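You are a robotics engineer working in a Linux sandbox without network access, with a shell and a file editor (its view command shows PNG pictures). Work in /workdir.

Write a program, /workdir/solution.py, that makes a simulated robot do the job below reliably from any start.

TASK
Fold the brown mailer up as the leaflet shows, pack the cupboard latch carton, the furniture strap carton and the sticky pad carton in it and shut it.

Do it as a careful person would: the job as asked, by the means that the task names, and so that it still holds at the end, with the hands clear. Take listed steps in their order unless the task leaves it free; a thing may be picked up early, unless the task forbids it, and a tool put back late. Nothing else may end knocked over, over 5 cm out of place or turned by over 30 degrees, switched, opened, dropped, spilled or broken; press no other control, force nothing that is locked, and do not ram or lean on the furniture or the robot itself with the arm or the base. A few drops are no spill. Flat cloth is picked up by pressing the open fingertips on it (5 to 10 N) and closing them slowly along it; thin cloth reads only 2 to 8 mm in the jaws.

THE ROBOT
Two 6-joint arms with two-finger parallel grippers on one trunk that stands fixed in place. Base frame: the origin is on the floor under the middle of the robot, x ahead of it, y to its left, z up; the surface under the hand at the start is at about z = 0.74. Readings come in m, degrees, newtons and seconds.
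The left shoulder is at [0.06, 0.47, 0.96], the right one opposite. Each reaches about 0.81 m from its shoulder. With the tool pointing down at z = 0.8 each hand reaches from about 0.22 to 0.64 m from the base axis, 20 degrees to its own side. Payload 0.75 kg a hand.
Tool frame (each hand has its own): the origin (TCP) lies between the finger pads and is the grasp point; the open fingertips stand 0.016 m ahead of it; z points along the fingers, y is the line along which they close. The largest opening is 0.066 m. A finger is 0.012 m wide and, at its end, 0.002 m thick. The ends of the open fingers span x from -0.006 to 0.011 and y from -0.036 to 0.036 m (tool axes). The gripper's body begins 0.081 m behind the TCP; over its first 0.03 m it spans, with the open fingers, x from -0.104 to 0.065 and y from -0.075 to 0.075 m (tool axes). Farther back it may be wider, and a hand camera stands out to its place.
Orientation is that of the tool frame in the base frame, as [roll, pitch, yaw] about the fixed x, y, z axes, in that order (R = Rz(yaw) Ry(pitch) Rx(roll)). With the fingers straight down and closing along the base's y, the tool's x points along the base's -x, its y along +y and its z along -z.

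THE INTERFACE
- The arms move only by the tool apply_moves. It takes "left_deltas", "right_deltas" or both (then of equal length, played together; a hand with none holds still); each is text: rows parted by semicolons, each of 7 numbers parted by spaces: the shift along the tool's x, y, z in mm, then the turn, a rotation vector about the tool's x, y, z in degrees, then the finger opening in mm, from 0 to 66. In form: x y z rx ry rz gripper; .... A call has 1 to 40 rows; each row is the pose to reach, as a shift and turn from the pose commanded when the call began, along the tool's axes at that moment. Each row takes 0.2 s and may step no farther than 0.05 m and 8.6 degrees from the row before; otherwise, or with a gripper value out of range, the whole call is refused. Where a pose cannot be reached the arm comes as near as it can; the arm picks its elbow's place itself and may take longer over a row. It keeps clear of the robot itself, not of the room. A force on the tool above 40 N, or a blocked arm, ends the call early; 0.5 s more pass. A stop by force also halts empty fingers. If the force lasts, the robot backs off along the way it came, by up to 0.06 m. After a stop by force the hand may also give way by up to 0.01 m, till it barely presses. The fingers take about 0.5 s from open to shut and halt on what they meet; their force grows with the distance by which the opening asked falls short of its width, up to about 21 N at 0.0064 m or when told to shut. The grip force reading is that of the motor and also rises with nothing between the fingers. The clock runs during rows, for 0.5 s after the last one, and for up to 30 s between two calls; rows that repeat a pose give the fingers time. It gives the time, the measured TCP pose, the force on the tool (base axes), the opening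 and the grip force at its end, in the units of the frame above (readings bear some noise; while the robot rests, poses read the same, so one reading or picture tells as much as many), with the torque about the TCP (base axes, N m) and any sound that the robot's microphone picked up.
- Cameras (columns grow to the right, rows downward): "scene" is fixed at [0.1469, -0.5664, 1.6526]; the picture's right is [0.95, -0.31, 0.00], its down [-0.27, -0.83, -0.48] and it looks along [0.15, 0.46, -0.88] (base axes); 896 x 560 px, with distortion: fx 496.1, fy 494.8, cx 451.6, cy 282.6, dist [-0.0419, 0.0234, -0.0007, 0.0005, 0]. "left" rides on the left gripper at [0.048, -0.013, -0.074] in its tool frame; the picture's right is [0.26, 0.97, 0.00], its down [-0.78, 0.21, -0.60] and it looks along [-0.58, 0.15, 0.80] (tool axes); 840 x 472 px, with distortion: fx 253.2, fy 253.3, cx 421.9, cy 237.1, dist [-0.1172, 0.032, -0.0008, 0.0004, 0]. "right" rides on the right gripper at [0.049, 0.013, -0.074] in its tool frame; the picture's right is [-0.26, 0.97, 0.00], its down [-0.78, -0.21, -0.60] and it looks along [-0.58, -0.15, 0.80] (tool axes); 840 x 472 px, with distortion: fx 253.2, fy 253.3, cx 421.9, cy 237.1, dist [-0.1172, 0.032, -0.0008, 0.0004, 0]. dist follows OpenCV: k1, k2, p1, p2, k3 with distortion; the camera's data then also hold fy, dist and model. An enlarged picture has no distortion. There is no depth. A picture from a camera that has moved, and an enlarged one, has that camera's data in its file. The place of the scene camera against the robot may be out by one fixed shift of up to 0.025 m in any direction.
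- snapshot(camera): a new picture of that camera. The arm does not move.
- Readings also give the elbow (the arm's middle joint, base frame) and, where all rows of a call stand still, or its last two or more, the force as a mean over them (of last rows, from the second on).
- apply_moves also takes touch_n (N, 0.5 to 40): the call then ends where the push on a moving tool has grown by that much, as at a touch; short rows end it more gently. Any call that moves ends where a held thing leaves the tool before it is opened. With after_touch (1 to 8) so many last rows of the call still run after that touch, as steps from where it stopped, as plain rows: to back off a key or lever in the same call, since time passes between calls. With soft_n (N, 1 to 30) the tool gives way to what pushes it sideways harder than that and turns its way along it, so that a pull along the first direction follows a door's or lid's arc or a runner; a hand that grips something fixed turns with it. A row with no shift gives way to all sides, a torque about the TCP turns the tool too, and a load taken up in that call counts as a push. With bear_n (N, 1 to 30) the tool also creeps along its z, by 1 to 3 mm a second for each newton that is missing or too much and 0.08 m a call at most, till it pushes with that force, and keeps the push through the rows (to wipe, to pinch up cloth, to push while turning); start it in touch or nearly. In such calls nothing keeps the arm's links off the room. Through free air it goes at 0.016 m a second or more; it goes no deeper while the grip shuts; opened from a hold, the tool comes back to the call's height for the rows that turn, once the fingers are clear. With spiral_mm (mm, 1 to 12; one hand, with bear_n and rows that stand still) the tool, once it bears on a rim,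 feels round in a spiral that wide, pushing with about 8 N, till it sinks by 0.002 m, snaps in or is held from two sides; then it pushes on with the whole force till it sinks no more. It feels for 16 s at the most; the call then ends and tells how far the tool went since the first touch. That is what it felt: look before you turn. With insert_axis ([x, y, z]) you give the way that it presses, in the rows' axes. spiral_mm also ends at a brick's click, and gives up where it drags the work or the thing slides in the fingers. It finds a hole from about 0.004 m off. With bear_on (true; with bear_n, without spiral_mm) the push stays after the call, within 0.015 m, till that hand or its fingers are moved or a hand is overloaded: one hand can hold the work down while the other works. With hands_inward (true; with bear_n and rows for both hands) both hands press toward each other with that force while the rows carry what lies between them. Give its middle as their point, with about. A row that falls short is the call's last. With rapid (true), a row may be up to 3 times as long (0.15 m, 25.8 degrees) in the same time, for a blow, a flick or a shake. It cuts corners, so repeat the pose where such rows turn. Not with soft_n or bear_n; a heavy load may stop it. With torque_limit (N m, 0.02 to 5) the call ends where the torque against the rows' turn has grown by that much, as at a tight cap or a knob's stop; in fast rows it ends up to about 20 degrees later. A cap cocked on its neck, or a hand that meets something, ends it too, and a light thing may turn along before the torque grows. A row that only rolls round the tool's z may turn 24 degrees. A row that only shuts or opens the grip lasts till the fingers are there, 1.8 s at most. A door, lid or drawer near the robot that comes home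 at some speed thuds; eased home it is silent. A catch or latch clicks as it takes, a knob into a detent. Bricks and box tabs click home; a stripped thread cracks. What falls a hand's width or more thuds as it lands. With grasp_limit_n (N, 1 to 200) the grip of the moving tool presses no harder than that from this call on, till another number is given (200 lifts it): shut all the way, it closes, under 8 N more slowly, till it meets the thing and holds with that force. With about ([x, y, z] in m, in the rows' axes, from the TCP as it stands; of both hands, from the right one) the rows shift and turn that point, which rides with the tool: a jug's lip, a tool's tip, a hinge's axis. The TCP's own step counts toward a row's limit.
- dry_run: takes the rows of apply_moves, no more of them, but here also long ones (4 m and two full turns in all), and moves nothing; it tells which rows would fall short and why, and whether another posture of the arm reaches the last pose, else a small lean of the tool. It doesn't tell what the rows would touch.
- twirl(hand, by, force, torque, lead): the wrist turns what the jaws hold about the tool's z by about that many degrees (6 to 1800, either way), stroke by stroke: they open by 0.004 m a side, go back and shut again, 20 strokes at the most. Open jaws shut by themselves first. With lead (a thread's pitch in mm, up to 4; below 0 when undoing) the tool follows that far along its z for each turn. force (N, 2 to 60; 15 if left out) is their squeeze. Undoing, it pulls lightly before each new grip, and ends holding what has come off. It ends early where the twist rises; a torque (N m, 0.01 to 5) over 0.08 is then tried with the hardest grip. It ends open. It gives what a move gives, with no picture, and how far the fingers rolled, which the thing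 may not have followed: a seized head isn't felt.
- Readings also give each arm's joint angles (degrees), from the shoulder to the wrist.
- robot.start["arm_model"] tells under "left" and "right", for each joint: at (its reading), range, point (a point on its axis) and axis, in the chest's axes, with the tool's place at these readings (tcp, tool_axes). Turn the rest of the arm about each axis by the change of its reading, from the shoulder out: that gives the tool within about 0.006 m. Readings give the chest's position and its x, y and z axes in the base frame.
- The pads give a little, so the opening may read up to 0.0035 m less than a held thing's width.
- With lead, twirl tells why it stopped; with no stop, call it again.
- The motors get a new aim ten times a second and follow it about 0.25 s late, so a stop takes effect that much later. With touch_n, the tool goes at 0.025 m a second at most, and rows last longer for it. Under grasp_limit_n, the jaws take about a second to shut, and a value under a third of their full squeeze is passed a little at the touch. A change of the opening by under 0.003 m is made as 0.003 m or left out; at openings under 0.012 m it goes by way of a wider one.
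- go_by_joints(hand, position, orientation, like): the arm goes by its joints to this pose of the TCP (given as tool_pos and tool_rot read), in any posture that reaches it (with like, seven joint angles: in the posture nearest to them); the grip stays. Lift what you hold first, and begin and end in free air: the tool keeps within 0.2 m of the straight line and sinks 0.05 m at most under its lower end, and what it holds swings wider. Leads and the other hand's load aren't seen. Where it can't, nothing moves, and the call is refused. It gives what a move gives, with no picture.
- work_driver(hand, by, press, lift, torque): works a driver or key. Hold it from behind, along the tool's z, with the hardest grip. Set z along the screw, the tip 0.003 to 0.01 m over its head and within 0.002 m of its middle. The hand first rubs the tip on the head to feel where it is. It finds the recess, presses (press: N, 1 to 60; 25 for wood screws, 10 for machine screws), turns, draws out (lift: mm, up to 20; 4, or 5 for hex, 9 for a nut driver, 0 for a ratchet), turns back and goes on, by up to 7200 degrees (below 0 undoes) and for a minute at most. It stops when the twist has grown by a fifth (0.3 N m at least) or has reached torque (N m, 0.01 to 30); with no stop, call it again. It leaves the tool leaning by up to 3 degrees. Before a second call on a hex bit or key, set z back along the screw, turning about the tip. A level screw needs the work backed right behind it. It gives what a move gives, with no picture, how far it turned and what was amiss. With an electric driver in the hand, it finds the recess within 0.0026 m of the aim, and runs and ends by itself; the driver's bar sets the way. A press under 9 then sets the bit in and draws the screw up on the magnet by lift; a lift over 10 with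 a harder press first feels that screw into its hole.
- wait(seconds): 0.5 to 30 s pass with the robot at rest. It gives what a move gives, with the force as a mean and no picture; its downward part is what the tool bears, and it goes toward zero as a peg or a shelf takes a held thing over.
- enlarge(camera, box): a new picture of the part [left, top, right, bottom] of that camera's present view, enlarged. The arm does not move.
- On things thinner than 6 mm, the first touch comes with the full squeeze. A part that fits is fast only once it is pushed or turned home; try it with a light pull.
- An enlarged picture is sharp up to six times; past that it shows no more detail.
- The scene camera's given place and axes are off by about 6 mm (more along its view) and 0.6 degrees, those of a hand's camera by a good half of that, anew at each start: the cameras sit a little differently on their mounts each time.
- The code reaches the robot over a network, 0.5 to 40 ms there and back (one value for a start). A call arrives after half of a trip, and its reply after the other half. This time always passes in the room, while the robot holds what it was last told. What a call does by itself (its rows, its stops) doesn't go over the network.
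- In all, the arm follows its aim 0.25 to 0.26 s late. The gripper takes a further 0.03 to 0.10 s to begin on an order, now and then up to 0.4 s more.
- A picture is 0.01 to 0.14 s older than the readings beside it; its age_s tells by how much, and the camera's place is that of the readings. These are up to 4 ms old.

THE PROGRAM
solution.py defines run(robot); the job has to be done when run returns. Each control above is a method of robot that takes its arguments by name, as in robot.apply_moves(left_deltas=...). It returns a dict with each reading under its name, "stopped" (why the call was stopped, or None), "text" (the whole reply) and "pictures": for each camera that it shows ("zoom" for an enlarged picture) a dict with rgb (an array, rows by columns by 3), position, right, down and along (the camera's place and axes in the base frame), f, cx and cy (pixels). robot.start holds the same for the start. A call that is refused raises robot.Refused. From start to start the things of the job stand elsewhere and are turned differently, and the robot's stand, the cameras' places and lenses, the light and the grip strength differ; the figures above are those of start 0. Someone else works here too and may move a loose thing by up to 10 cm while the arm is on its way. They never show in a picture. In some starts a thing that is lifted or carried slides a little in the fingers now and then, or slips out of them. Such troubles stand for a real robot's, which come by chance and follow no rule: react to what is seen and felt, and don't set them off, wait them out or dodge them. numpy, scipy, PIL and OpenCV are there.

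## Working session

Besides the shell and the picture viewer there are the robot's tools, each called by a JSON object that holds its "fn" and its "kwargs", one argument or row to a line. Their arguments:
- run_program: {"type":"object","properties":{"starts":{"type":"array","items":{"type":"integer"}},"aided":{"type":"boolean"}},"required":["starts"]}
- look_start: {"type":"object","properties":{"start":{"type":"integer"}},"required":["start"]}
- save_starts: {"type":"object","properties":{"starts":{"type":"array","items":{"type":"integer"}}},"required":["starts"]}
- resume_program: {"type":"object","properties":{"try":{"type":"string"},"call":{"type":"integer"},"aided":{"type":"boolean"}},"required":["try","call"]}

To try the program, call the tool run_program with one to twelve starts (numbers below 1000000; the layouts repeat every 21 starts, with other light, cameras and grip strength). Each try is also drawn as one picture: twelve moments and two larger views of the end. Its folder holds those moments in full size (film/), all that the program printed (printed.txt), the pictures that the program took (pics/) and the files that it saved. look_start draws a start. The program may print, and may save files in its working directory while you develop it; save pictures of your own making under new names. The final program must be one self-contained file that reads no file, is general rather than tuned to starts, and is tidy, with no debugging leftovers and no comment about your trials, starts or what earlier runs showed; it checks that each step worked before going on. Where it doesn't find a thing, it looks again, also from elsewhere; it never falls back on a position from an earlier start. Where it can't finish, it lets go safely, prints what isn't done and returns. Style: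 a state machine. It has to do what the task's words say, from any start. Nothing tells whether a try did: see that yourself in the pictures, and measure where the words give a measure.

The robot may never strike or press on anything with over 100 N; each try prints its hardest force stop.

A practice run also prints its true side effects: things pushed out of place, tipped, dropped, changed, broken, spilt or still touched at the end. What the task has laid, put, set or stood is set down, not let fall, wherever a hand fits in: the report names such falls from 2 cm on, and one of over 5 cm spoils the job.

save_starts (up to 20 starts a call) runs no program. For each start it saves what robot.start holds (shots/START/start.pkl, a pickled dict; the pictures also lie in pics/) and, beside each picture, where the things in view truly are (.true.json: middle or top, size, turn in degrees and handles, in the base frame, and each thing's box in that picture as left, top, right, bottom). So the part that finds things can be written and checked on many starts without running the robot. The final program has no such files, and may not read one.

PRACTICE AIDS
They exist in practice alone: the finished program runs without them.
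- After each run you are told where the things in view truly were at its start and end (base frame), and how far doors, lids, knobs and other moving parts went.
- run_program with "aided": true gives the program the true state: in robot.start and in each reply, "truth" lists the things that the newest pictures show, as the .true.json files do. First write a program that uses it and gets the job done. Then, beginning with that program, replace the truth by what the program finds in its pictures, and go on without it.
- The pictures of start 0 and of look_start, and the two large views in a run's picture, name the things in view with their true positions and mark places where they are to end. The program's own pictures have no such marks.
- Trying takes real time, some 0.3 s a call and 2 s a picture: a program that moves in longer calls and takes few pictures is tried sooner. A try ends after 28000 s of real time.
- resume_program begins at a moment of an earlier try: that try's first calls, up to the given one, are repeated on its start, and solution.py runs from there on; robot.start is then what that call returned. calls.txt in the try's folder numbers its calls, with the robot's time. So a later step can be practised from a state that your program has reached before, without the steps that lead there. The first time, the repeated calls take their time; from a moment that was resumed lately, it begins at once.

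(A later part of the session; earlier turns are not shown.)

```bash
cd /workdir/dev; ls; cat job.py
```

```text
base0.py
box.py
cal0.py
cal1.py
cal_005_start18.pkl
camlib.py
cfg.json
chk.py
clean.py
col.py
core.py
d1.py
devtools.py
dry.py
dry2.py
e1.py
e10.py
e11.py
e12.py
e13.py
e14.py
e15.py
e2.py
e3.py
e4.py
e5.py
e6.py
e7.py
e8.py
e9.py
fake.py
find.py
fing0.py
fing1.py
fitk.py
fr.py
harness.py
job.py
k.py
kin.py
lay.py
mk.sh
mont.py
old
ov.py
plot.py
pnp0.py
prim.py
rp.py
sv.py
t1.py
t2.py
t3.py
topv.py
track.py
tt.py
vision0.py
w1.py


# ---------------------------------------------------------------- plans

# Where the mailer's base is put: while it is flat, while its walls are folded, and while its lid is worked on.
FLAT_PLACE, WALL_PLACE, LID_PLACE = on_table(294, 0, 0), on_table(400, 0, 0), on_table(335, 0, 0)
WORK_WIDTH, WORK_DEPTH = 305, 600

# Poses of the left hand (x, y, z, yaw and leans); the right hand mirrors them.
LOOKOUTS = [(290, 270, 1000, 180, 14, 0), (400, 330, 930, 180, 14, 0), (300, 150, 1020, 180, 14, -12)]
ROUGH_SIGHTS = [(340, 90, 840, 120, 0, 5), (300, 60, 890, 170, -5, 0), (400, 120, 850, 60, 15, 0), (350, 160, 870, 100, 0, -15),
                (320, 100, 820, 130, 10, 25)]
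FINE_SIGHTS = [(340, 90, 830, 120, 0, 5), (380, 40, 800, 130, -15, 20), (300, 120, 790, 90, 0, 25), (440, 80, 800, 10, 10, 10),
               (280, 30, 800, 190, 15, 5), (330, 60, 790, 40, -10, 15), (370, 140, 810, 180, 0, 45)]

ENDS = {"back": 1, "front": -1}
SLIDE_SPOTS = [(0, 190), (35, 190), (190, 110), (90, 115), (150, 60)]

# While a wall swings up by its ear: the wall's angle, the ear's angle, and how far the hand rises above the ear's crease.
SWING_STOPS = (0, 30, 60, 90, 110, 130, 150)
SWING_EAR = {"back": (50, 42, 25, 0, -25, -48, -62), "front": (50, 42, 25, 0, -25, -45, -55)}
SWING_RISE = {"back": (15,) * 7, "front": (0, 10, 24, 29, 29, 29, 29)}
ROLLED = {"outer wall": 90.0, "wall top": 93.0, "inner wall": 87.0}

# Corners of the gripper's rail, camera and counterweight, from the fingertips.
GRIPPER = np.array([(x, y * s, -z) for xs, y, zs in (((-22, 18), 75, (81, 110)), ((25, 65), 22, (90, 125)), ((-107, -30), 22, (116, 156)))
                    for x in xs for z in zs for s in (1, 0, -1)])
STAND_FRONT, STAND_TOP, FOOT_RADIUS = 170, 833, 100
CARTON_GRIP, FULL_GRIP, PINCH_DEPTH = 9, 200, 9.5


def gap(points, others):
    """The least level distance between two sets of points."""
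    return cKDTree(points[:, :2]).query(others[:, :2])[0].min()


def gap_to_blank(carton, pose):
    outline = np.float32(OUTLINE)
    return -max(cv2.pointPolygonTest(outline, (p[0], p[1]), True) for p in pose.inverse()(carton.footprint()))


def room_to_stand(pose, side):
    """How far a gripper keeps from the robot's stand and from its arm's foot."""
    points = pose(GRIPPER)
    to_stand = np.hypot(np.maximum(points[:, 0] - STAND_FRONT, 0), np.maximum(points[:, 2] - STAND_TOP, 0))
    return min(to_stand.min(), (np.linalg.norm(points[:, :2] - (60, 470 * side), axis=1) - FOOT_RADIUS).min())


class Grasp:
    """A hand's pose on a carton, in the carton's frame, and its opening before it shuts."""

    def __init__(self, pose, opening, upright):
        self.pose, self.opening, self.upright = pose, opening, upright


def grasps(arm, carton, others):
    """Ways to take a carton across its width that the arm can reach, the plainest first."""
    length, width, height = carton.size
    found = []
    for lean, tilt, end, along, opening in itertools.product(
            (0, 12, -12, 24, -24), (0, 7, -7), (1, -1), (0, 0.16, -0.16), (min(66, width + 22), width + 9)):
        held = Pose((along * length, 0, height - PINCH_DEPTH), turn((tilt, lean, 0)) @ tool_axes(Z, end * X))
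        pose = carton.pose * held
        q = arm.joints_for(pose, vec(40, 0, 100, 0, 70, 0))
        if q is None or (q < JOINT_LOW + 8).any() or (q > JOINT_HIGH - 4).any() or room_to_stand(pose, arm.side) < 10:
            continue
        tips = pose([(x, y * (opening / 2 + 2), 0) for x in (-6, 6) for y in (1, -1)])
        blocked = any((np.abs(other.pose.inverse()(tips)[:, :2]) < other.size[:2] / 2 + 2).all(1).any() for other in others)
        cost = 100 * blocked + abs(lean) + 3 * abs(tilt) + 30 * abs(along) + 4 * (opening < width + 10) + abs(q[5]) / 100
        found.append((cost, Grasp(held, opening, lean == tilt == 0)))
    return [grasp for _, grasp in sorted(found, key=lambda item: item[0])]


# ---------------------------------------------------------------- skills

class Hands:
    """What the two hands can see and do."""

    def __init__(self, robot):
        self.robot, self.motion = robot, Motion(robot)
        self.arms = self.left, self.right = [self.motion.arms[name] for name in SIDE]
        self.box, self.cartons, self.packed, self.rounds = None, {}, [], []

    def other(self, arm):
        return self.right if arm is self.left else self.left

    # ---- moving

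    def go(self, arm, *ways, step=25.0, **options):
        """A move through free air."""
        self.motion.move({arm: ways}, step, **options)

    def work(self, arm, *ways, step=10.0, **options):
        """A move in touch with something."""
        self.motion.move({arm: ways}, step, free=False, **options)

    def travel(self, poses):
        """Takes each hand, open, to a pose in the clear: it first gets there and then turns, if it can."""
        paths = {}
        for arm, pose in poses.items():
            there = Way(pose, 66, roomy=True)
            options = [[Pose(pose.p, arm.goal.R), there], [Pose(arm.goal.p * (1, 1, 0) + pose.p[2] * Z, arm.goal.R), there], [there]]
            paths[arm] = next((ways for ways in options if self.motion.reaches(arm, *ways)), None)
            if paths[arm] is None:
                self.motion.swing(arm, pose, vec(50, 0, 100, 0, 70, 0))
                paths[arm] = [there]
        self.motion.move(paths, 35)

    def stand_by(self, *arms):
        """Puts the hands beside the mailer, with their cameras on it."""
        x, y = np.clip(self.box.pose.p[:2] - (15, 0), (280, -80), (400, 80))
        self.travel({arm: Pose((x, y + 235 * arm.side, 905), tool_axes((0, 0.3 * arm.side, 1), arm.side * Y)) for arm in arms or self.arms})

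    def release(self, arm, back=80):
        """Stops pushing, opens the fingers if they pinch something and draws the hand back along itself."""
        pose, pinching = arm.pose, arm.opening < arm.width - 1
        ways = [Way(pose, push=(0, 0, 0))] + [Way(opening=min(66, arm.width + 28), dwell=2)] * int(pinching)
        for distance in (back, back / 2, 0):
            if self.motion.reaches(arm, *ways, pose * Pose(-distance * Z)):
                return self.work(arm, *ways, pose * Pose(-distance * Z), step=15)

    def pinch(self, arm, way, what, least=1.0, most=4.0, step=10.0):
        """Shuts the fingers and checks by their opening that they hold the card."""
        self.work(arm, way, Way(opening=0, dwell=2), step=step)
        self.check_pinch(arm, what, least, most)

    @staticmethod
    def check_pinch(arm, what, least=1.0, most=4.0):
        if not least < arm.width < most:
            raise Trouble(f"the {arm.name} hand does not hold the {what}")

    # ---- seeing

    def view(self, arm):
        return View(self.robot.snapshot(camera=arm.name)["pictures"][arm.name], arm.camera_pose(), (arm.eye, arm.width))

    def scene(self):
        return View(self.robot.snapshot(camera="scene")["pictures"]["scene"])

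    def look(self, arms=None, reach=8, seek=None, loose=None):
        """Fits the mailer's model to the hand cameras' pictures: its place within `reach`, the creases in `seek` within
        the spans given and those in `loose` by a little. Where the mailer is not there, it is sought farther off."""
        views, seek = [self.view(arm) for arm in arms or self.arms], seek or {}
        sights, fits = [Sight(view, self.box) for view in views], []
        for radius in (reach, 40, 130):
            box = self.box
            while radius >= 4:
                box, radius = seek_base(sights, box, radius, min(radius / 3, 24)), radius / 4 if radius > 24 else 0
            for name, span in seek.items():
                box = seek_angle(sights, box, name, span)
            box, met, tried = refine(sights, box, dict.fromkeys(seek, 5) | (loose or {}))
            fits.append((met / max(tried, 60) - 0.03 * len(fits), box))
            if fits[-1][0] > 0.45:
                break
        share, box = max(fits, key=lambda fit: fit[0])
        if share < 0.3:
            raise Trouble("the mailer is not seen where it should be")
        self.box.pose, self.box.angles = box.pose, box.angles

    def look_in_place(self, arms=None, **options):
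        """Like look, for a hand that is already close to the mailer."""
        before = self.box.pose
        self.look(arms, **options)
        if np.linalg.norm(self.box.pose.p - before.p) > 25 or abs(wrap(self.box.pose.yaw - before.yaw)) > 12:
            raise Trouble("the mailer has moved")

    def expect(self, name, low, high):
        if not low <= self.box.angles[name] <= high:
            raise Trouble(f"the {name} stands at {self.box.angles[name]:.0f} degrees")

    def lookouts(self):
        """Pictures of the table from one lookout after another."""
        for x, y, z, yaw, lean_x, lean_y in LOOKOUTS:
            self.travel({arm: Pose((x, y * arm.side, z), grip_axes(yaw, lean_x, lean_y * arm.side)) for arm in self.arms})
            yield [self.view(arm) for arm in self.arms]

    def find_cartons(self, names):
        """Finds the cartons on the table, from more lookouts till each is seen whole."""
        seen = {name: [] for name in names}
        for views in self.lookouts():
            for name in names:
                seen[name] += filter(None, (seek_carton(view, name) for view in views))
            if all(any(carton.misfit < 3 for carton in seen[name]) for name in names):
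                break
        for name in names:
            found = min(seen[name], key=lambda carton: carton.misfit, default=None) or seek_carton(self.scene(), name)
            if found is None:
                raise Trouble(f"the {name} is not in view")
            self.cartons[name] = found

    def measure_arms(self, poses):
        """Looks at the flat blank from several poses, and fits the arms' errors and the blank's place to what is seen."""
        sights = []
        for arm in self.arms:
            views = []
            for x, y, z, yaw, lean_x, lean_y in poses:
                way = Way(Pose((x, y * arm.side + self.box.pose.p[1] / 2, z), grip_axes(yaw * arm.side, lean_x, lean_y * arm.side)), 66)
                if self.motion.reaches(arm, way):
                    self.go(arm, way, step=35)
                    views.append((self.view(arm), arm.joints))
            self.stand_by(arm)
            own = [(arm, q, *seen) for view, q in views for seen in [blank_from(view, self.box)] if seen]
            eye = fit_eye(arm, [view for view, _ in views]) if len(own) >= 3 else None
            if eye is None:
                raise Trouble(f"the {arm.name} camera does not see the flat mailer well enough")
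            arm.eye, sights = eye, sights + own
        errors, pose, misfits = calibrate(self.arms, self.rounds + [(self.box.pose, sights)])
        if np.percentile(misfits, 75) > 3:
            raise Trouble("the views of the flat mailer do not agree")
        self.rounds.append((pose, sights))
        self.box.pose, (self.left.calibration, self.right.calibration) = pose, errors

    # ---- holding and moving the mailer

    def slide(self, target, within, within_angle):
        """Slides the mailer over the table under both hands' fingertips till it lies near the target."""
        for _ in range(6):
            start = self.box.pose
            d = target.minus(start)
            if np.linalg.norm(d[:2]) < within and abs(d[5]) < within_angle:
                return
            path = [start.nudged(d * np.r_[min(1, 3 * t) if d[0] < 0 else t, [t] * 5]) for t in np.linspace(0, 1, 7)]
            spots = SLIDE_SPOTS[:2] if self.box.angles["back wall"] > 20 else SLIDE_SPOTS
            tracks = {}
            for arm in self.arms:
                options = [[Pose(pose((u, v * arm.side, CARD)), tool_axes((0.2, 0, 1), arm.side * Y)) for pose in path] for u, v in spots]
                tracks[arm] = next((track for track in options if min(p.p[0] for p in track) > 252 and self.motion.reaches(arm, *track)), None)
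                if tracks[arm] is None:
                    raise Trouble(f"the {arm.name} hand cannot reach the mailer")
            self.motion.move({arm: [Way(track[0].shifted(70 * Z), 66)] for arm, track in tracks.items()}, 35)
            self.look()
            if np.linalg.norm(self.box.pose.p - start.p) > 12:
                continue
            self.motion.move({arm: [Way(track[0].shifted(8 * Z), 0, step=25), Way(track[0], step=4), Way(push=-12 * Z)]
                              for arm, track in tracks.items()}, free=False)
            self.motion.move({arm: [Way(b, push=6 * unit(b.p - a.p + 1e-6) - 12 * Z) for a, b in zip(track, track[1:])]
                              for arm, track in tracks.items()}, 8, free=False)
            self.motion.move({arm: [Way(arm.pose, push=(0, 0, 0)), arm.pose.shifted(50 * Z)] for arm in self.arms}, 15, free=False)
            self.box.pose = start.nudged(0.8 * d)
            self.stand_by()
            self.look(reach=12 + 0.3 * np.linalg.norm(d[:2]) + abs(d[5]))
        raise Trouble("the mailer does not slide to its place")

    def hold_base(self, arm, u, v, force=18, lean=0.2, camera=1):
        """Presses the shut fingers on card that lies flat; v counts toward the hand's own side, and so does its camera."""
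        def at(back, v, z):
            return self.box.pose * Pose((u - back, v * arm.side, z), tool_axes((0, lean * arm.side, 1), camera * arm.side * Y))

        self.go(arm, Way(at(15, max(v, 230), 140), roomy=True), Way(at(10, v, 110), 66), step=35)
        self.look_in_place()
        self.go(arm, Way(at(10, v, 100), 0, dwell=1), at(0, v, 70), at(0, v, 10), step=30)
        self.work(arm, Way(at(0, v, CARD), step=4), Way(push=-force * Z))

    def lift_off(self, arm):
        """Takes a holding hand up out of the mailer and to its side."""
        self.work(arm, Way(arm.pose, push=(0, 0, 0)), arm.pose.shifted(20 * Z), Way(arm.pose.shifted((-8, 0, 100)), step=30))

    def hold_ears(self, arm):
        """Presses down on both ears of the hand's side, which draws the front and back walls upright."""
        side = arm.side

        def on(share, up=0, **more):
            box = self.box.bent({f"{end} wall": (1 - share) * self.box.angles[f"{end} wall"] + 90 * share for end in ENDS})
            tips = np.array([box.panel(f"{arm.name} {end} ear")((113.5 * sign, 131 * side, CARD / 2)) for end, sign in ENDS.items()])
            axes = box.pose.R @ tool_axes((0, 0.3 * side, 1), -side * Y)
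            return Way(Pose(tips.mean(0) + up * Z, axes), min(66, np.linalg.norm(tips[0] - tips[1]) - 1.7), **more)
< truncated lines 326-581 >
...ont wall and presses the lid home."""
        box, side, base = self.box, arm.side, self.box.pose

        def fork(lid, tuck, forces=(0, 0), on_lid=40, off=0, spread=False, **more):
            bent = box.bent({"lid": lid, "tuck flap": tuck})
            panels = bent.panel("lid"), bent.panel("tuck flap")
            back, front = (base.inverse()(panel((235.3 + d, 20 * side, -off))) for panel, d in zip(panels, (-on_lid, 35)))
            front = back - 62 * vec(cos(15), 0, sin(15)) if spread else front
            axes = tool_axes(np.cross(unit(back - front), Y) + 0.35 * side * Y, side * Y)
            return Way(base * Pose((back + front) / 2, axes), min(66, np.linalg.norm(back - front)),
                       push=sum(force * panel.R[:, 2] for force, panel in zip(forces, panels)), **more)

        lid, tuck = box.angles["lid"], box.angles["tuck flap"]
        self.go(arm, fork(lid, tuck, off=25, roomy=True), fork(lid, tuck, off=5))
        self.work(arm, fork(lid + 4, tuck + 6, (0.5, 0.5)), step=8)
        self.work(arm, fork(43, 90, (1, 2)), fork(45, 105, (1, 3)), fork(46, 120, (1.2, 4), dwell=1), step=8)
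        self.work(arm, fork(56, 120, (1.6, 4)), step=8)
        self.work(arm, fork(67, 114, (2, 3.5)), step=8)
        self.work(arm, fork(67, 104, (2, 1.5)), fork(68, 100, (2, 0), 30, spread=True), step=8)
        box.angles.update({"lid": 90.0, "tuck flap": 90.0})
        self.work(arm, fork(80, 90, (3, 0), 25, spread=True), fork(90, 90, (4, 0), 22, spread=True), step=8)
        self.work(arm, fork(91, 90, (12, 0), 22, spread=True, dwell=1), step=8)
        self.work(arm, fork(90, 90, (0, 0), 22, spread=True), fork(90, 90, (0, 0), 22, 50, spread=True))

    # ---- cartons

    def loose_cartons(self, but=None):
        return [carton for name, carton in self.cartons.items() if name != but and name not in self.packed]

    def arm_for(self, carton):
        return self.left if carton.pose.p[1] > 0 else self.right

    def approach(self, arm, name):
        """Brings the open hand over a carton and looks at it from there, till it lies where the hand is aimed. Gives the grasp."""
        for _ in range(4):
            carton = self.cartons[name]
            for grasp in grasps(arm, carton, self.loose_cartons(name)):
                pose = carton.pose * grasp.pose
                hover = pose.shifted(50 * Z + 25 * pose.R[:, 0] * (1, 1, 0))
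                ways = [Way(Pose(arm.goal.p * (1, 1, 0) + max(arm.goal.p[2], hover.p[2] + 30) * Z, arm.goal.R)),
                        Way(hover.shifted(30 * Z), 66, roomy=True), hover]
                if self.motion.reaches(arm, *ways, pose):
                    break
            else:
                raise Trouble(f"the {name} is out of reach")
            self.go(arm, *ways, step=35)
            seen = seek_carton(self.view(arm), name)
            if seen is None or seen.misfit > 5:
                self.find_cartons([name])
                continue
            facing = carton.pose.yaw + wrap(seen.pose.yaw - carton.pose.yaw, 180)
            self.cartons[name] = Carton(name, Pose(seen.pose.p, rot_z(facing)), seen.size)
            if np.linalg.norm(seen.pose.p - carton.pose.p) < 12 and abs(facing - carton.pose.yaw) < 10 and (seen.size == carton.size).all():
                return grasp
        raise Trouble(f"the {name} does not stay where it is seen")

    def pick(self, arm, name, grasp):
        """Takes a carton and lifts it a little."""
        carton = self.cartons[name]
        pose = carton.pose * grasp.pose
        self.go(arm, Way(pose.shifted(22 * Z), grasp.opening, dwell=1))
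        self.motion.settle(arm, within=1.2)
        self.work(arm, pose, step=6)
        if arm.pose.p[2] > pose.p[2] + 4:
            raise Trouble(f"the fingers came down on something beside the {name}")
        self.work(arm, Way(opening=0, dwell=4), grasp_limit_n=CARTON_GRIP)
        self.check_carton(arm, name)
        self.carry(arm, name, pose.shifted(25 * Z), step=10)

    def check_carton(self, arm, name):
        if abs(arm.width - CARTONS[name][0][1] + 1) > 4:
            raise Trouble(f"the {arm.name} hand does not hold the {name}")

    def carry(self, arm, name, *ways, step=20.0):
        self.work(arm, *ways, step=step, carrying=True)
        self.check_carton(arm, name)

    def set_down(self, arm, name, pose, spare):
        """Lowers the hand to a pose, opens it by `spare` and lifts it."""
        self.carry(arm, name, Way(pose.shifted(12 * Z), step=10), pose, step=4)
        self.work(arm, Way(opening=min(66, arm.width + spare), dwell=3), grasp_limit_n=FULL_GRIP)
        self.work(arm, pose.shifted(20 * Z), Way(pose.shifted(80 * Z), step=20), step=6)

    def in_the_way(self, carton):
        foot = carton.footprint()
        return gap_to_blank(carton, self.box.pose) < 12 or ((np.abs(foot[:, 1]) < WORK_WIDTH) & (foot[:, 0] < WORK_DEPTH)).any()

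    def parking_place(self, arm, carton):
        """The nearest free place beside the work area, or None."""
        facing = carton.pose.yaw - wrap(carton.pose.yaw, 180)
        spots = [carton.at(on_table(x, (WORK_WIDTH + beyond + carton.size[1] / 2) * arm.side, facing))
                 for x in range(290, 521, 15) for beyond in (15, 35, 55)]
        free = [spot for spot in spots if gap_to_blank(spot, self.box.pose) > 20
                and all(gap(spot.footprint(), other.footprint()) > 22 for other in self.loose_cartons(carton.name))]
        return min(free, key=lambda spot: abs(spot.pose.p[0] - carton.pose.p[0]) + 3 * abs(spot.pose.p[1]), default=None)

    def park(self, arm, name, grasp):
        """Moves a carton over which the hand hovers to a free place."""
        spot = self.parking_place(arm, self.cartons[name])
        if spot is None:
            raise Trouble(f"there is no free place for the {name}")
        self.pick(arm, name, grasp)
        for pose in (spot.pose, spot.pose * Pose(R=rot_z(180))):
            way = Way((pose * grasp.pose).shifted(25 * Z), roomy=True)
            if self.motion.reaches(arm, way, pose * grasp.pose) and room_to_stand(pose * grasp.pose, arm.side) > 10:
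                self.carry(arm, name, way)
                self.cartons[name] = spot.at(pose)
                break
        self.set_down(arm, name, self.cartons[name].pose * grasp.pose, 14)

    def put_in(self, arm, name, grasp):
        """Takes a carton over which the hand hovers and lays it in the mailer, on those already there."""
        floor = CARD + sum(CARTONS[other][0][2] for other in self.packed)
        self.pick(arm, name, grasp)

        def at(v, up):
            place = self.box.pose * Pose((2, v * arm.side, floor + up))
            return min((place * Pose(R=rot_z(yaw)) * grasp.pose for yaw in (90, -90)), key=lambda pose: -pose.R[1, 0] * arm.side)

        beside = at(220, 100 - floor)
        self.carry(arm, name, Way(beside.shifted(-70 * Z), roomy=True), beside)
        self.look_in_place()
        self.carry(arm, name, at(0, 100 - floor), at(0, 78 - floor))
        self.motion.settle(arm, within=1.0)
        self.set_down(arm, name, at(0, 0 if self.packed else 4), 6)
        self.go(arm, at(0, 125 - floor))

    def lies_inside(self, arm, name):
        """Looks into the mailer for a carton."""
        self.go(arm, Way(self.box.pose * Pose((-5, 60 * arm.side, 120), tool_axes(Z, arm.side * Y)), 66, roomy=True))
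        floor = TABLE + CARD + sum(CARTONS[other][0][2] for other in self.packed)
        seen = seek_carton(self.view(arm), name, floor, 3)
        if seen is None:
            return False
        u, v, z = self.box.pose.inverse()(seen.pose(CUBE * seen.size)).T
        return np.abs(u).max() < 50 and np.abs(v).max() < 79 and z.max() < 66


# ---------------------------------------------------------------- the job

class Job(Hands):
    """A state machine. Each state looks, acts and checks its own result; if it fails, the hands let go and it is tried again."""
    TRIES = 4

    def __init__(self, robot):
        super().__init__(robot)
        self.states = {
            "find the mailer": (self.find_mailer,),
            "clear the table": (self.clear_table,),
            "measure the arms": (self.measure_finely,),
            "fold the back wall": (self.wall, "back"),
            "fold the front wall": (self.wall, "front"),
            "fold the left ears": (self.ears, self.left),
            "fold the right ears": (self.ears, self.right),
            "fold the right side": (self.side, self.right),
            "fold the left side": (self.side, self.left),
            "fold the tuck flap": (self.tuck,),
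            "fold the left wing": (self.wing, self.left),
            "fold the right wing": (self.wing, self.right),
            **{f"pack the {name}": (self.pack, name) for name in CARTONS},
            "shut the lid": (self.shut,)}
        self.to_do, self.failures = list(self.states), 0

    def run(self):
        while self.to_do and self.failures < self.TRIES:
            self.step()
        print("not done: " + "; ".join(self.to_do) if self.to_do else "the mailer is folded, packed and shut")

    def step(self):
        """Runs the present state, and goes on to the next if it worked."""
        state = self.to_do[0]
        action, *arguments = self.states[state]
        try:
            action(*arguments)
        except (Trouble, self.robot.Refused) as trouble:
            print(f"{state}: {trouble}")
            self.failures += 1
            self.recover()
        else:
            self.to_do, self.failures = self.to_do[1:], 0

    def recover(self):
        """Lets go of everything, takes the hands out of the way and makes their aims known again."""
        biases = [arm.bias for arm in self.arms]
        for arm in sorted(self.arms, key=lambda arm: np.linalg.norm(self.motion.push[arm.name])) if self.box else ():
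            for action in (self.release, self.stand_by, lambda arm: self.motion.swing(arm, arm.goal)):
                try:
                    action(arm)
                except (Trouble, self.robot.Refused) as trouble:
                    print(f"letting go: {trouble}")
        self.left.bias, self.right.bias = biases

    # ---- states

    def find_mailer(self):
        for arm in self.arms:
            self.motion.swing(arm, Pose((300, 280 * arm.side, 1000), grip_axes(180, 14)), vec(40, 0, 100, 0, 70, 40))
        for views in self.lookouts():
            pose, score = max((seek_blank(view) for view in views + [self.scene()]), key=lambda found: found[1])
            if score > 0.55:
                self.box = Mailer(pose)
                self.box = seek_base([Sight(view, self.box) for view in views], self.box, 50, 10)
                self.measure_arms(ROUGH_SIGHTS)
                return
        raise Trouble("the flat mailer is not in view")

    def clear_table(self):
        """Moves the cartons out of the work area and the blank into its middle."""
        for last in (False, True):
            self.find_cartons(CARTONS)
            for name in sorted(CARTONS, key=lambda name: -abs(self.cartons[name].pose.p[1])):
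                carton = self.cartons[name]
                arm = self.arm_for(carton)
                if self.in_the_way(carton) and (last or self.parking_place(arm, carton)):
                    self.park(arm, name, self.approach(arm, name))
            self.stand_by()
            self.look(reach=15)
            self.slide(FLAT_PLACE, 16, 7)

    def measure_finely(self):
        self.look(reach=15)
        self.measure_arms(FINE_SIGHTS)

    def wall(self, end):
        name = f"{end} wall"
        creases = dict(seek={name: 45} | {f"{side} {end} ear": 36 for side in SIDE}, loose={"lid": 3})
        self.look(**creases)
        if self.box.angles[name] < 68:
            if end == "front":
                self.slide(WALL_PLACE, 30, 9)
            elif self.box.angles[name] < 10:
                self.slide(FLAT_PLACE, 22, 9)
            self.swing_wall(self.left, end)
            self.stand_by()
            self.look(reach=15, **creases)
        self.expect(name, 68, 100)

    def ears(self, arm):
        holder, names = self.other(arm), {end: f"{arm.name} {end} ear" for end in ("front", "back")}
        self.hold_base(holder, -17, 40)
        self.look_in_place(seek=dict.fromkeys(names.values(), 15), loose={f"{end} wall": 3 for end in ENDS})
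        for end, name in names.items():
            if self.box.angles[name] < 75:
                self.fold_ear(arm, end)
        self.stand_by(arm)
        self.lift_off(holder)
        self.stand_by(holder)
        self.look(seek=dict.fromkeys(names.values(), 90), loose={f"{end} wall": 3 for end in ENDS})
        for name in names.values():
            self.expect(name, 75, 110)

    def side(self, arm):
        holder, outer = self.other(arm), f"{arm.name} outer wall"
        if self.box.angles[f"{holder.name} outer wall"] < 80:
            self.hold_ears(holder)
        else:
            self.hold_base(holder, -17, 40, lean=0.21, camera=-1)
        if self.box.angles[outer] < 10:
            self.raise_side(arm)
        self.roll_side(arm)
        self.stand_by(arm)
        self.lift_off(holder)
        self.stand_by(holder)
        self.look(seek={outer: 45}, loose={f"{end} wall": 3 for end in ENDS})
        self.expect(outer, 82, 98)

    def tuck(self):
        self.hold_side(self.right, LID_PLACE)
        self.look_in_place(seek={"lid": 12})
        self.fold_tuck(self.left)
        self.stand_by(self.left)
        self.look_in_place(seek={"lid": 25, "tuck flap": 30})
        self.release(self.right, 70)
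        self.stand_by(self.right)
        self.expect("tuck flap", 50, 100)
        self.expect("lid", -65, -30)

    def wing(self, arm):
        holder, name = self.other(arm), f"{arm.name} lid wing"
        self.hold_side(holder, LID_PLACE)
        self.look_in_place(loose={"lid": 3})
        self.fold_wing(arm)
        self.stand_by(arm)
        self.release(holder, 70)
        self.stand_by(holder)
        self.look(seek={name: 90}, loose={"lid": 3})
        self.expect(name, 78, 110)

    def pack(self, name):
        arm = self.arm_for(self.cartons[name])
        grasp = self.approach(arm, name)
        if not grasp.upright:
            self.park(arm, name, grasp)
            grasp = self.approach(arm, name)
        self.put_in(arm, name, grasp)
        if not self.lies_inside(arm, name):
            raise Trouble(f"the {name} does not lie in the mailer")
        self.packed.append(name)
        self.stand_by()

    def shut(self):
        self.look(loose={"lid": 3})
        self.hold_top(self.right)
        self.bring_lid_over(self.left)
        self.stand_by(self.left)
        self.look_in_place(seek={"lid": 20}, loose={"tuck flap": 5})
        self.close_lid(self.left)
        self.stand_by(self.left)
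        self.release(self.right)
        self.stand_by(self.right)
        self.look(seek={"lid": 30})
        self.expect("lid", 86, 96)


def run(robot):
    Job(robot).run()
```

```bash
cd /workdir/dev; sed -n 265,400p job.py
```

```text
            axes = box.pose.R @ tool_axes((0, 0.3 * side, 1), -side * Y)
            return Way(Pose(tips.mean(0) + up * Z, axes), min(66, np.linalg.norm(tips[0] - tips[1]) - 1.7), **more)

        self.go(arm, Way(on(0, 80).pose.shifted((-15, 130 * side, 0)), roomy=True), on(0, 60), step=35)
        self.look_in_place(loose={name: 4 for end in ENDS for name in (f"{end} wall", f"{arm.name} {end} ear")})
        self.go(arm, on(0, 10, dwell=2))
        self.motion.settle(arm)
        self.work(arm, on(0, -1, push=-2 * Z), on(0.5, push=-4 * Z), on(1, push=-8 * Z), Way(push=-18 * Z), step=2)
        self.box.angles.update({f"{end} wall": 90.0 for end in ENDS})

    def hold_side(self, arm, target=None):
        """Pinches the finished side wall, takes the mailer to the target by it, and presses it on the table."""
        def at(pose, z, v=90):
            return pose * Pose((-22 - 0.35 * (z - 52), v * arm.side, z), tool_axes((-0.35, 0, 1), X))

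        self.go(arm, Way(at(self.box.pose, 140, 190), roomy=True), Way(at(self.box.pose, 110), 66), step=35)
        self.look_in_place()
        self.go(arm, Way(at(self.box.pose, 100), 40), at(self.box.pose, 52))
        self.pinch(arm, Way(), "side wall", 6, 12)
        if target:
            self.work(arm, at(target, 52), step=15)
            self.box.pose = target
        self.work(arm, Way(push=-12 * Z))

    def hold_top(self, arm):
        """Presses on top of a side wall from outside, clear of the lid's way."""
        def at(v, z):
            return self.box.pose * Pose((0, v * arm.side, z), tool_axes((0, 0.75 * arm.side, 1), -X))

        self.go(arm, Way(at(170, 140), roomy=True), at(115, 105), step=35)
        self.look_in_place()
        self.go(arm, Way(at(90.5, 80), 0, dwell=2))
        self.motion.settle(arm)
        self.work(arm, Way(at(90.5, 71), step=4), Way(push=-15 * Z))

    # ---- folding

    def lift_ear(self, arm, name, u):
        """Bends up an ear that lies flat, by the friction of one fingertip on its edge, so that it stays off the table."""
        self.go(arm, Way(self.box.pose * Pose((u, 125 * arm.side, 45), tool_axes((0, 0.15 * arm.side, 1), -X)), 50, roomy=True), step=35)
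        self.look_in_place()
        base = self.box.pose
        out = base.R @ Y * arm.side

        def at(angle, beyond, z, **more):
            edge = self.box.bent({name: angle}).panel(name)((u, (141.5 + beyond) * arm.side, z))
            axes = base.R @ rot_x(-arm.side * (8 + angle / 3)) @ tool_axes(Z, -X)
            return Way(finger_at(edge, axes, 50, out), 50, **more)

        self.go(arm, at(0, 6, 30), at(0, 6, 10))
        self.motion.settle(arm)
        self.work(arm, at(0, 6, 0, step=3), Way(push=-5 * Z))
        self.work(arm, at(0, 0, 0, push=-6 * out - 4 * Z, step=2), Way(push=-6 * out - 2 * Z, dwell=1))
        for angle in (10, 20, 30, 40, 50):
            self.work(arm, at(angle, 0, 1, push=-6 * (out * cos(angle) + Z * sin(angle))), step=5)
        self.work(arm, at(50, 8, 1, push=(0, 0, 0)), at(45, 30, 1))
        self.box.angles[name] = 18.0
        self.look_in_place([arm], seek={name: 18})
        self.expect(name, 8, 60)

    def swing_wall(self, arm, end):
        """Pinches the root of a wall's ear and swings the wall well past upright, so that it stays up."""
        box, holder, side, sign = self.box, self.other(arm), arm.side, ENDS[end]
        wall, ear, radius = f"{end} wall", f"{arm.name} {end} ear", 47

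        def fork(angle, opening=0, out=9, z=CARD / 2, **more):
            rise = np.interp(angle, SWING_STOPS, SWING_RISE[end])
            panel = box.bent({wall: angle, ear: np.interp(angle, SWING_STOPS, SWING_EAR[end])}).panel(ear)
            axes = tool_axes((sign * sin(rise), side * cos(rise), 0), -X)
            return Way(panel * Pose((sign * (56.5 + radius), side * (90 + out), z), axes), opening, **more)

        def bending(angle, inward=0):
            axes = box.bent({wall: angle}).panel(wall).R
            return axes[:, 2] * (1.8 * angle + 24) / radius - sign * inward * axes[:, 0]

        def under(beyond, below):
            panel = box.bent({ear: np.interp(start, SWING_STOPS, SWING_EAR[end])}).panel(ear)
            point = edge() + panel.R @ (0, side * beyond, -below)
            return Way(finger_at(np.maximum(point, (-np.inf, -np.inf, TABLE + 2.5)), fork(start).pose.R, 36, -panel.R[:, 2]), 36)

        def edge():
            return box.panel(ear)((sign * (56.5 + radius), side * 141.5, 0))

        self.hold_base(holder, -30 if end == "back" else -17, 15, lean=0.15)
        if edge()[2] < TABLE + 7:
            self.lift_ear(arm, ear, 101 * sign)
        start = max(0.0, box.angles[wall])
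        self.go(arm, Way(under(45, 7).pose, 36, roomy=True), under(12, 7))
        self.motion.settle(arm, within=1.2)
        self.work(arm, under(-11, 7), fork(start, 30, 32, 15), fork(start, 14, 22, 6), fork(start, 14, 9, 6), step=7)
        self.pinch(arm, fork(start), ear)
        box.angles[wall] = 45.0
        self.work(arm, *[fork(a, push=bending(a)) for a in range(10, 91, 10) if a > start])
        self.check_pinch(arm, ear)
        box.angles[wall], radius = 90.0, np.clip(arm.pose.p[2] - TABLE - CARD / 2, 35, 50)
        if end == "back":
            holding = WALL_PLACE * box.pose.inverse() * holder.goal
            box.pose = WALL_PLACE
            self.work(holder, Way(push=5 * unit(holding.p - holder.goal.p) - 9 * Z))
            self.motion.move({holder: [holding, Way(push=-12 * Z)], arm: [fork(90, push=bending(90))]}, 10, free=False)
            self.look(reach=20)
        self.work(arm, fork(92, push=bending(92, 6)))
        self.lift_off(holder)
        on_flap = box.pose * Pose((0, -210 * side, CARD), tool_axes((0, -0.38 * side, 1), -side * Y))
        self.go(holder, on_flap.shifted((-30, 0, 90)), on_flap.shifted(8 * Z), step=35)
        self.work(holder, Way(on_flap, step=4), Way(push=-16 * Z))
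        self.work(arm, *[fork(a, push=bending(a, 4)) for a in np.linspace(92, 135, 6)[1:]])
        self.work(arm, fork(143, push=bending(143, 2) - 4 * Z), fork(150, push=bending(150, 2) - 10 * Z))
        box.angles[wall] = 80.0
        self.work(arm, *[fork(a, push=bending(a) * (a - 80) / 70) for a in range(140, 79, -10)])
        self.work(arm, fork(80, 36, dwell=2), fork(80, 36).pose * Pose(-85 * Z), step=15)
        self.lift_off(holder)

    def fold_ear(self, arm, end):
        """Sweeps an ear in against its wall and pinches it flat there, so that it springs back to a right angle."""
        side, sign, name = arm.side, ENDS[end], f"{arm.name} {end} ear"
        wall = self.box.panel(f"{end} wall")

        def at(y, z, opening, late=0.0, back=0, **more):
            rise, height = (33 - 10 * late, 18 + 20 * late) if end == "back" else (43, 18)
            axes = wall.R @ tool_axes((sign * sin(rise), side * cos(rise), 0), -X)
            point = wall((sign * (56.5 + height), side * (90 + y), z)) - back * axes[:, 2]
            return Way(finger_at(point, axes, opening, wall.R[:, 2]), opening, **more)

        behind = min(-12, 52 * sin(self.box.angles[name]) - 16)
        self.go(arm, Way(Pose(self.box.pose((0, 230 * side, 110)), at(0, 0, 0).pose.R), 0, roomy=True, step=35),
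                at(38, behind, 0, back=70), at(38, behind, 0))
        self.work(arm, at(39, 8, 0), at(32, 24, 0), at(18, 35, 44), at(0, 37, 46))
        self.work(arm, at(-16, 30, 35, 0.4), at(-25, 18, 22, 1))
        self.work(arm, at(-25, CARD / 2, 0, 1), Way(dwell=2), step=8)
        self.work(arm, at(-20, 30, 36, 1, dwell=1), at(0, 37, 46, 1), at(0, 37, 46, 1, back=90), step=15)
        self.box.angles[name] = 90.0

    def raise_side(self, arm):
        """Lifts a side flap that lies flat by its edge, and bends it up till it stays off the table."""
        box, side, outer = self.box, arm.side, f"{arm.name} outer wall"
```

```bash
cd /workdir/dev; sed -n 400,525p job.py
```

```text
        box, side, outer = self.box, arm.side, f"{arm.name} outer wall"
        self.go(arm, Way(box.pose * Pose((-3, 215 * side, 60), tool_axes((0, 0.14 * side, 1), -X)), 40, roomy=True, dwell=2), step=35)
        self.look_in_place([arm])
        out = box.pose.R @ Y * side

        def at(angle, radius, lean, inward=0, down=0, z=0, **more):
            point = box.bent({outer: angle}).panel(outer)((-3, side * (93.4 + radius), z))
            axes = box.pose.R @ rot_x(-side * lean) @ tool_axes(Z, -X)
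            return Way(finger_at(point, axes, 40, out), 40, push=-inward * out - down * Z, **more)

        self.go(arm, at(0, 147, 8, z=30), at(0, 147, 8, z=10))
        self.motion.settle(arm)
        self.work(arm, at(0, 147, 8, step=3), at(0, 147, 8, 0, 5))
        self.work(arm, at(0, 141.4, 8, 6, 4, step=2), at(0, 141.4, 8, 6, 2, dwell=1))
        self.work(arm, at(4, 141, 12, 6, z=1), at(8, 140, 20, 5, z=1), at(13, 137, 28, 3), step=4)
        self.work(arm, *[at(angle, 130, 30, 1, z=-4) for angle in (20, 32, 44, 56)])
        self.work(arm, at(45, 135, 30, z=-10), at(35, 175, 30, z=-10),
                  box.pose * Pose((-3, 250 * side, 95), tool_axes((0, 0.7 * side, 1), -X)), step=15)
        box.angles[outer] = 22.0
        self.look_in_place([arm], seek={outer: 24}, loose={f"{arm.name} wall top": 2, f"{arm.name} inner wall": 6})
        self.expect(outer, 10, 70)

    def roll_side(self, arm):
        """Stands a raised side flap up, rolls it over the ears and presses its tabs into the slots of the base."""
        box, side, base = self.box, arm.side, self.box.pose
        outer, top, inner = (f"{arm.name} {part}" for part in ROLLED)
        out, clicks = base.R @ Y * side, self.motion.clicks

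        def axes(lean, forward=0.0):
            return base.R @ rot_x(-side * lean) @ tool_axes((-forward, 0, 1), -X)

        def pusher(angle):
            panel = box.bent({outer: angle, top: 10, inner: 25}).panel(inner)
            return Way(finger_at(panel((-3, side * (183.1 - angle / 15), 0)), axes(48), 24, -out), 24)

        def fork(v, z, opening, lean, inward=0, down=0, **more):
            pose = finger_at(base((-3, side * v, z)), axes(lean, 0.4 * min(1, 1.2 - lean / 40)), opening, out)
            return Way(pose, opening, push=-inward * out - down * Z, **more)

        _, v, z = base.inverse()(box.panel(inner)((0, side * 234.8, 0))) * (1, side, 1)
        self.work(arm, fork(v + 28, z + 25, 0, 48), fork(v + 12, z - 19, 0, 48), fork(v - 8, z - 19, 0, 48),
                  fork(190, 55, 0, 48), fork(160, 62, 0, 48), step=12)
        self.work(arm, *map(pusher, (55, 67, 79, 90)))
        self.work(arm, fork(94.8, 64, 24, 48, 7, dwell=1), step=4)
        self.work(arm, fork(94.8, 56, 24, 48, 6, 8), fork(94.8, 45, 24, 48, 4, 14, dwell=1), step=3)
        box.angles.update({f"{arm.name} {part}": angle for part, angle in ROLLED.items()})
        self.work(arm, fork(95.5, 45, 36, 25), fork(97, 32, 42, 5), fork(97, 21, 42, 5), step=6)
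        self.work(arm, fork(95.5, 21, 28, 5), fork(94.5, 21, 14, 5), fork(90, 21, 0, 5, dwell=3), step=3)
        self.work(arm, fork(90, 21, 0, -5, dwell=1), step=3)
        if self.motion.clicks < clicks + 2:
            self.work(arm, fork(90, 21, 0, 0), fork(90, 14, 0, 0, 0, 14, dwell=1), step=3, grasp_limit_n=CARTON_GRIP)
        self.work(arm, Way(arm.pose, push=(0, 0, 0)), fork(99, 20, 22, 0, dwell=2), fork(104, 20, 36, 0), fork(104, 90, 36, 0),
                  grasp_limit_n=FULL_GRIP)
        self.go(arm, fork(100, 100, 0, 0), fork(90, 100, 0, 48), fork(79, 82, 0, 48), step=20)
        self.work(arm, fork(79, 71, 0, 48, 0, 3), fork(79, 68, 0, 48, 0, 18, dwell=1), step=3)
        self.work(arm, Way(arm.pose, push=(0, 0, 0)), fork(85, 100, 0, 48), fork(150, 120, 0, 48))

    def fold_tuck(self, arm):
        """Pinches the tuck flap, folds it over and bends the lid back with it, clear of the opening."""
        box, side = self.box, arm.side

        def fork(lid, tuck, opening=0, back=0, force=0.0, **more):
            bent = box.bent({"lid": lid, "tuck flap": tuck})
            flap = bent.panel("tuck flap")
            pose = flap * Pose((279.3, 62 * side, CARD / 2), tool_axes((0.36, side, 0), X)) * Pose(-back * Z)
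            return Way(pose, opening, push=force * unit(bent.hinge("lid")[0] - flap((279.3, 0, CARD / 2))), **more)

        lid, tuck = box.angles["lid"], box.angles["tuck flap"]
        self.go(arm, fork(lid, tuck, 40, 110, roomy=True, step=30), fork(lid, tuck, 40), step=15)
        self.pinch(arm, fork(lid, tuck), "tuck flap")
        box.angles.update({"lid": -20.0, "tuck flap": 40.0})
        self.work(arm, *[fork(min(lid, -t / 3), t, force=t / 20) for t in (10, 20, 40, 60, 75, 90, 100, 110, 120, 130) if t > tuck])
        self.check_pinch(arm, "tuck flap")
        self.work(arm, fork(-50, 115, force=3), *[fork(a, 100) for a in (-65, -75, -85)], step=12)
        box.angles.update({"lid": -42.0, "tuck flap": 68.0})
        self.work(arm, *[fork(*pair) for pair in np.linspace((-85, 100), (-42, 68), 5)[1:]],
                  fork(-42, 68, 40, dwell=2), fork(-42, 68, 40, 110), step=12)

    def fold_wing(self, arm):
        """Swings a wing of the lid in by its edge, then pinches it flat on the lid, so that it springs back to a right angle."""
        box, side, name, lid = self.box, arm.side, f"{arm.name} lid wing", self.box.panel("lid")
        slant = np.clip(69 + box.angles["lid"], 15, 38)

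        def fork(angle, opening=0, back=0, force=0.0, **more):
            wing = box.bent({name: angle}).panel(name)
            pose = wing * Pose((188, 126 * side, CARD / 2), tool_axes((sin(slant), side * cos(slant), 0), -X)) * Pose(-back * Z)
            return Way(pose, opening, push=force * wing.R[:, 2], **more)

        def at(angle, radius, opening, back=0, force=0.0, **more):
            axes = lid.R @ tool_axes((0.27, side, 0), -X)
            point = lid((178, side * (82 + radius * cos(angle)), CARD / 2 + radius * sin(angle))) - back * axes[:, 2]
            return Way(finger_at(point, axes, opening, lid.R[:, 2]), opening, push=force * lid.R @ (0, -side * sin(angle), cos(angle)), **more)

        start = box.angles[name]
        if start < 40:
            self.go(arm, fork(start, 40, 60, roomy=True, step=30), fork(start, 40), step=15)
            self.pinch(arm, fork(start), name)
            box.angles[name] = 58.0
            self.work(arm, *[fork(a, force=0.3 + a / 60) for a in np.linspace(start, 112, 9)[1:]])
            self.work(arm, fork(90, force=1), fork(62), fork(62, 30, dwell=2), fork(62, 30, 40), step=15)
        self.go(arm, at(40, 46, 54, 50, roomy=True), at(40, 46, 54), step=20)
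        self.work(arm, at(65, 44, 54), at(90, 43, 54, force=1), at(117, 40, 44, force=1.5), at(145, 36, 28, force=1.5))
        self.work(arm, at(180, 30, 0, dwell=2), step=8)
        self.work(arm, at(125, 42, 44, dwell=1), at(90, 44, 54), at(60, 50, 54, 70), step=15)
        box.angles[name] = 90.0

    def bring_lid_over(self, arm):
        """Pushes the lid from behind over the opening, so that it stays leaning forward."""
        box, side = self.box, arm.side
        axes = box.pose.R @ tool_axes((0.2, side, 0.55), Z)

        def on(angle, behind=2, v=58, force=0.0):
            lid = box.bent({"lid": angle}).panel("lid")
            return Way(Pose(lid((212, side * v, -behind)), axes), 0, push=force * lid.R[:, 2])

        start = box.angles["lid"]
        self.go(arm, Way(Pose(box.pose((0, side * 190, 150)), axes), roomy=True), on(start, 32, 150), on(start, 32))
        box.angles["lid"] = 32.0
        self.work(arm, on(start / 2, 10, force=0.5), *[on(a, 5 if a < 10 else 2, force=1 + a / 80) for a in (0, 15, 30, 45, 60, 70, 78) if a > start], step=12)
        self.work(arm, on(60), on(45), on(30), on(22), on(22, v=170), step=12)

    def close_lid(self, arm):
        """With one finger on the lid and one on the tuck flap, leads the flap in behind the front wall and presses the lid home."""
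        box, side, base = self.box, arm.side, self.box.pose

        def fork(lid, tuck, forces=(0, 0), on_lid=40, off=0, spread=False, **more):
```

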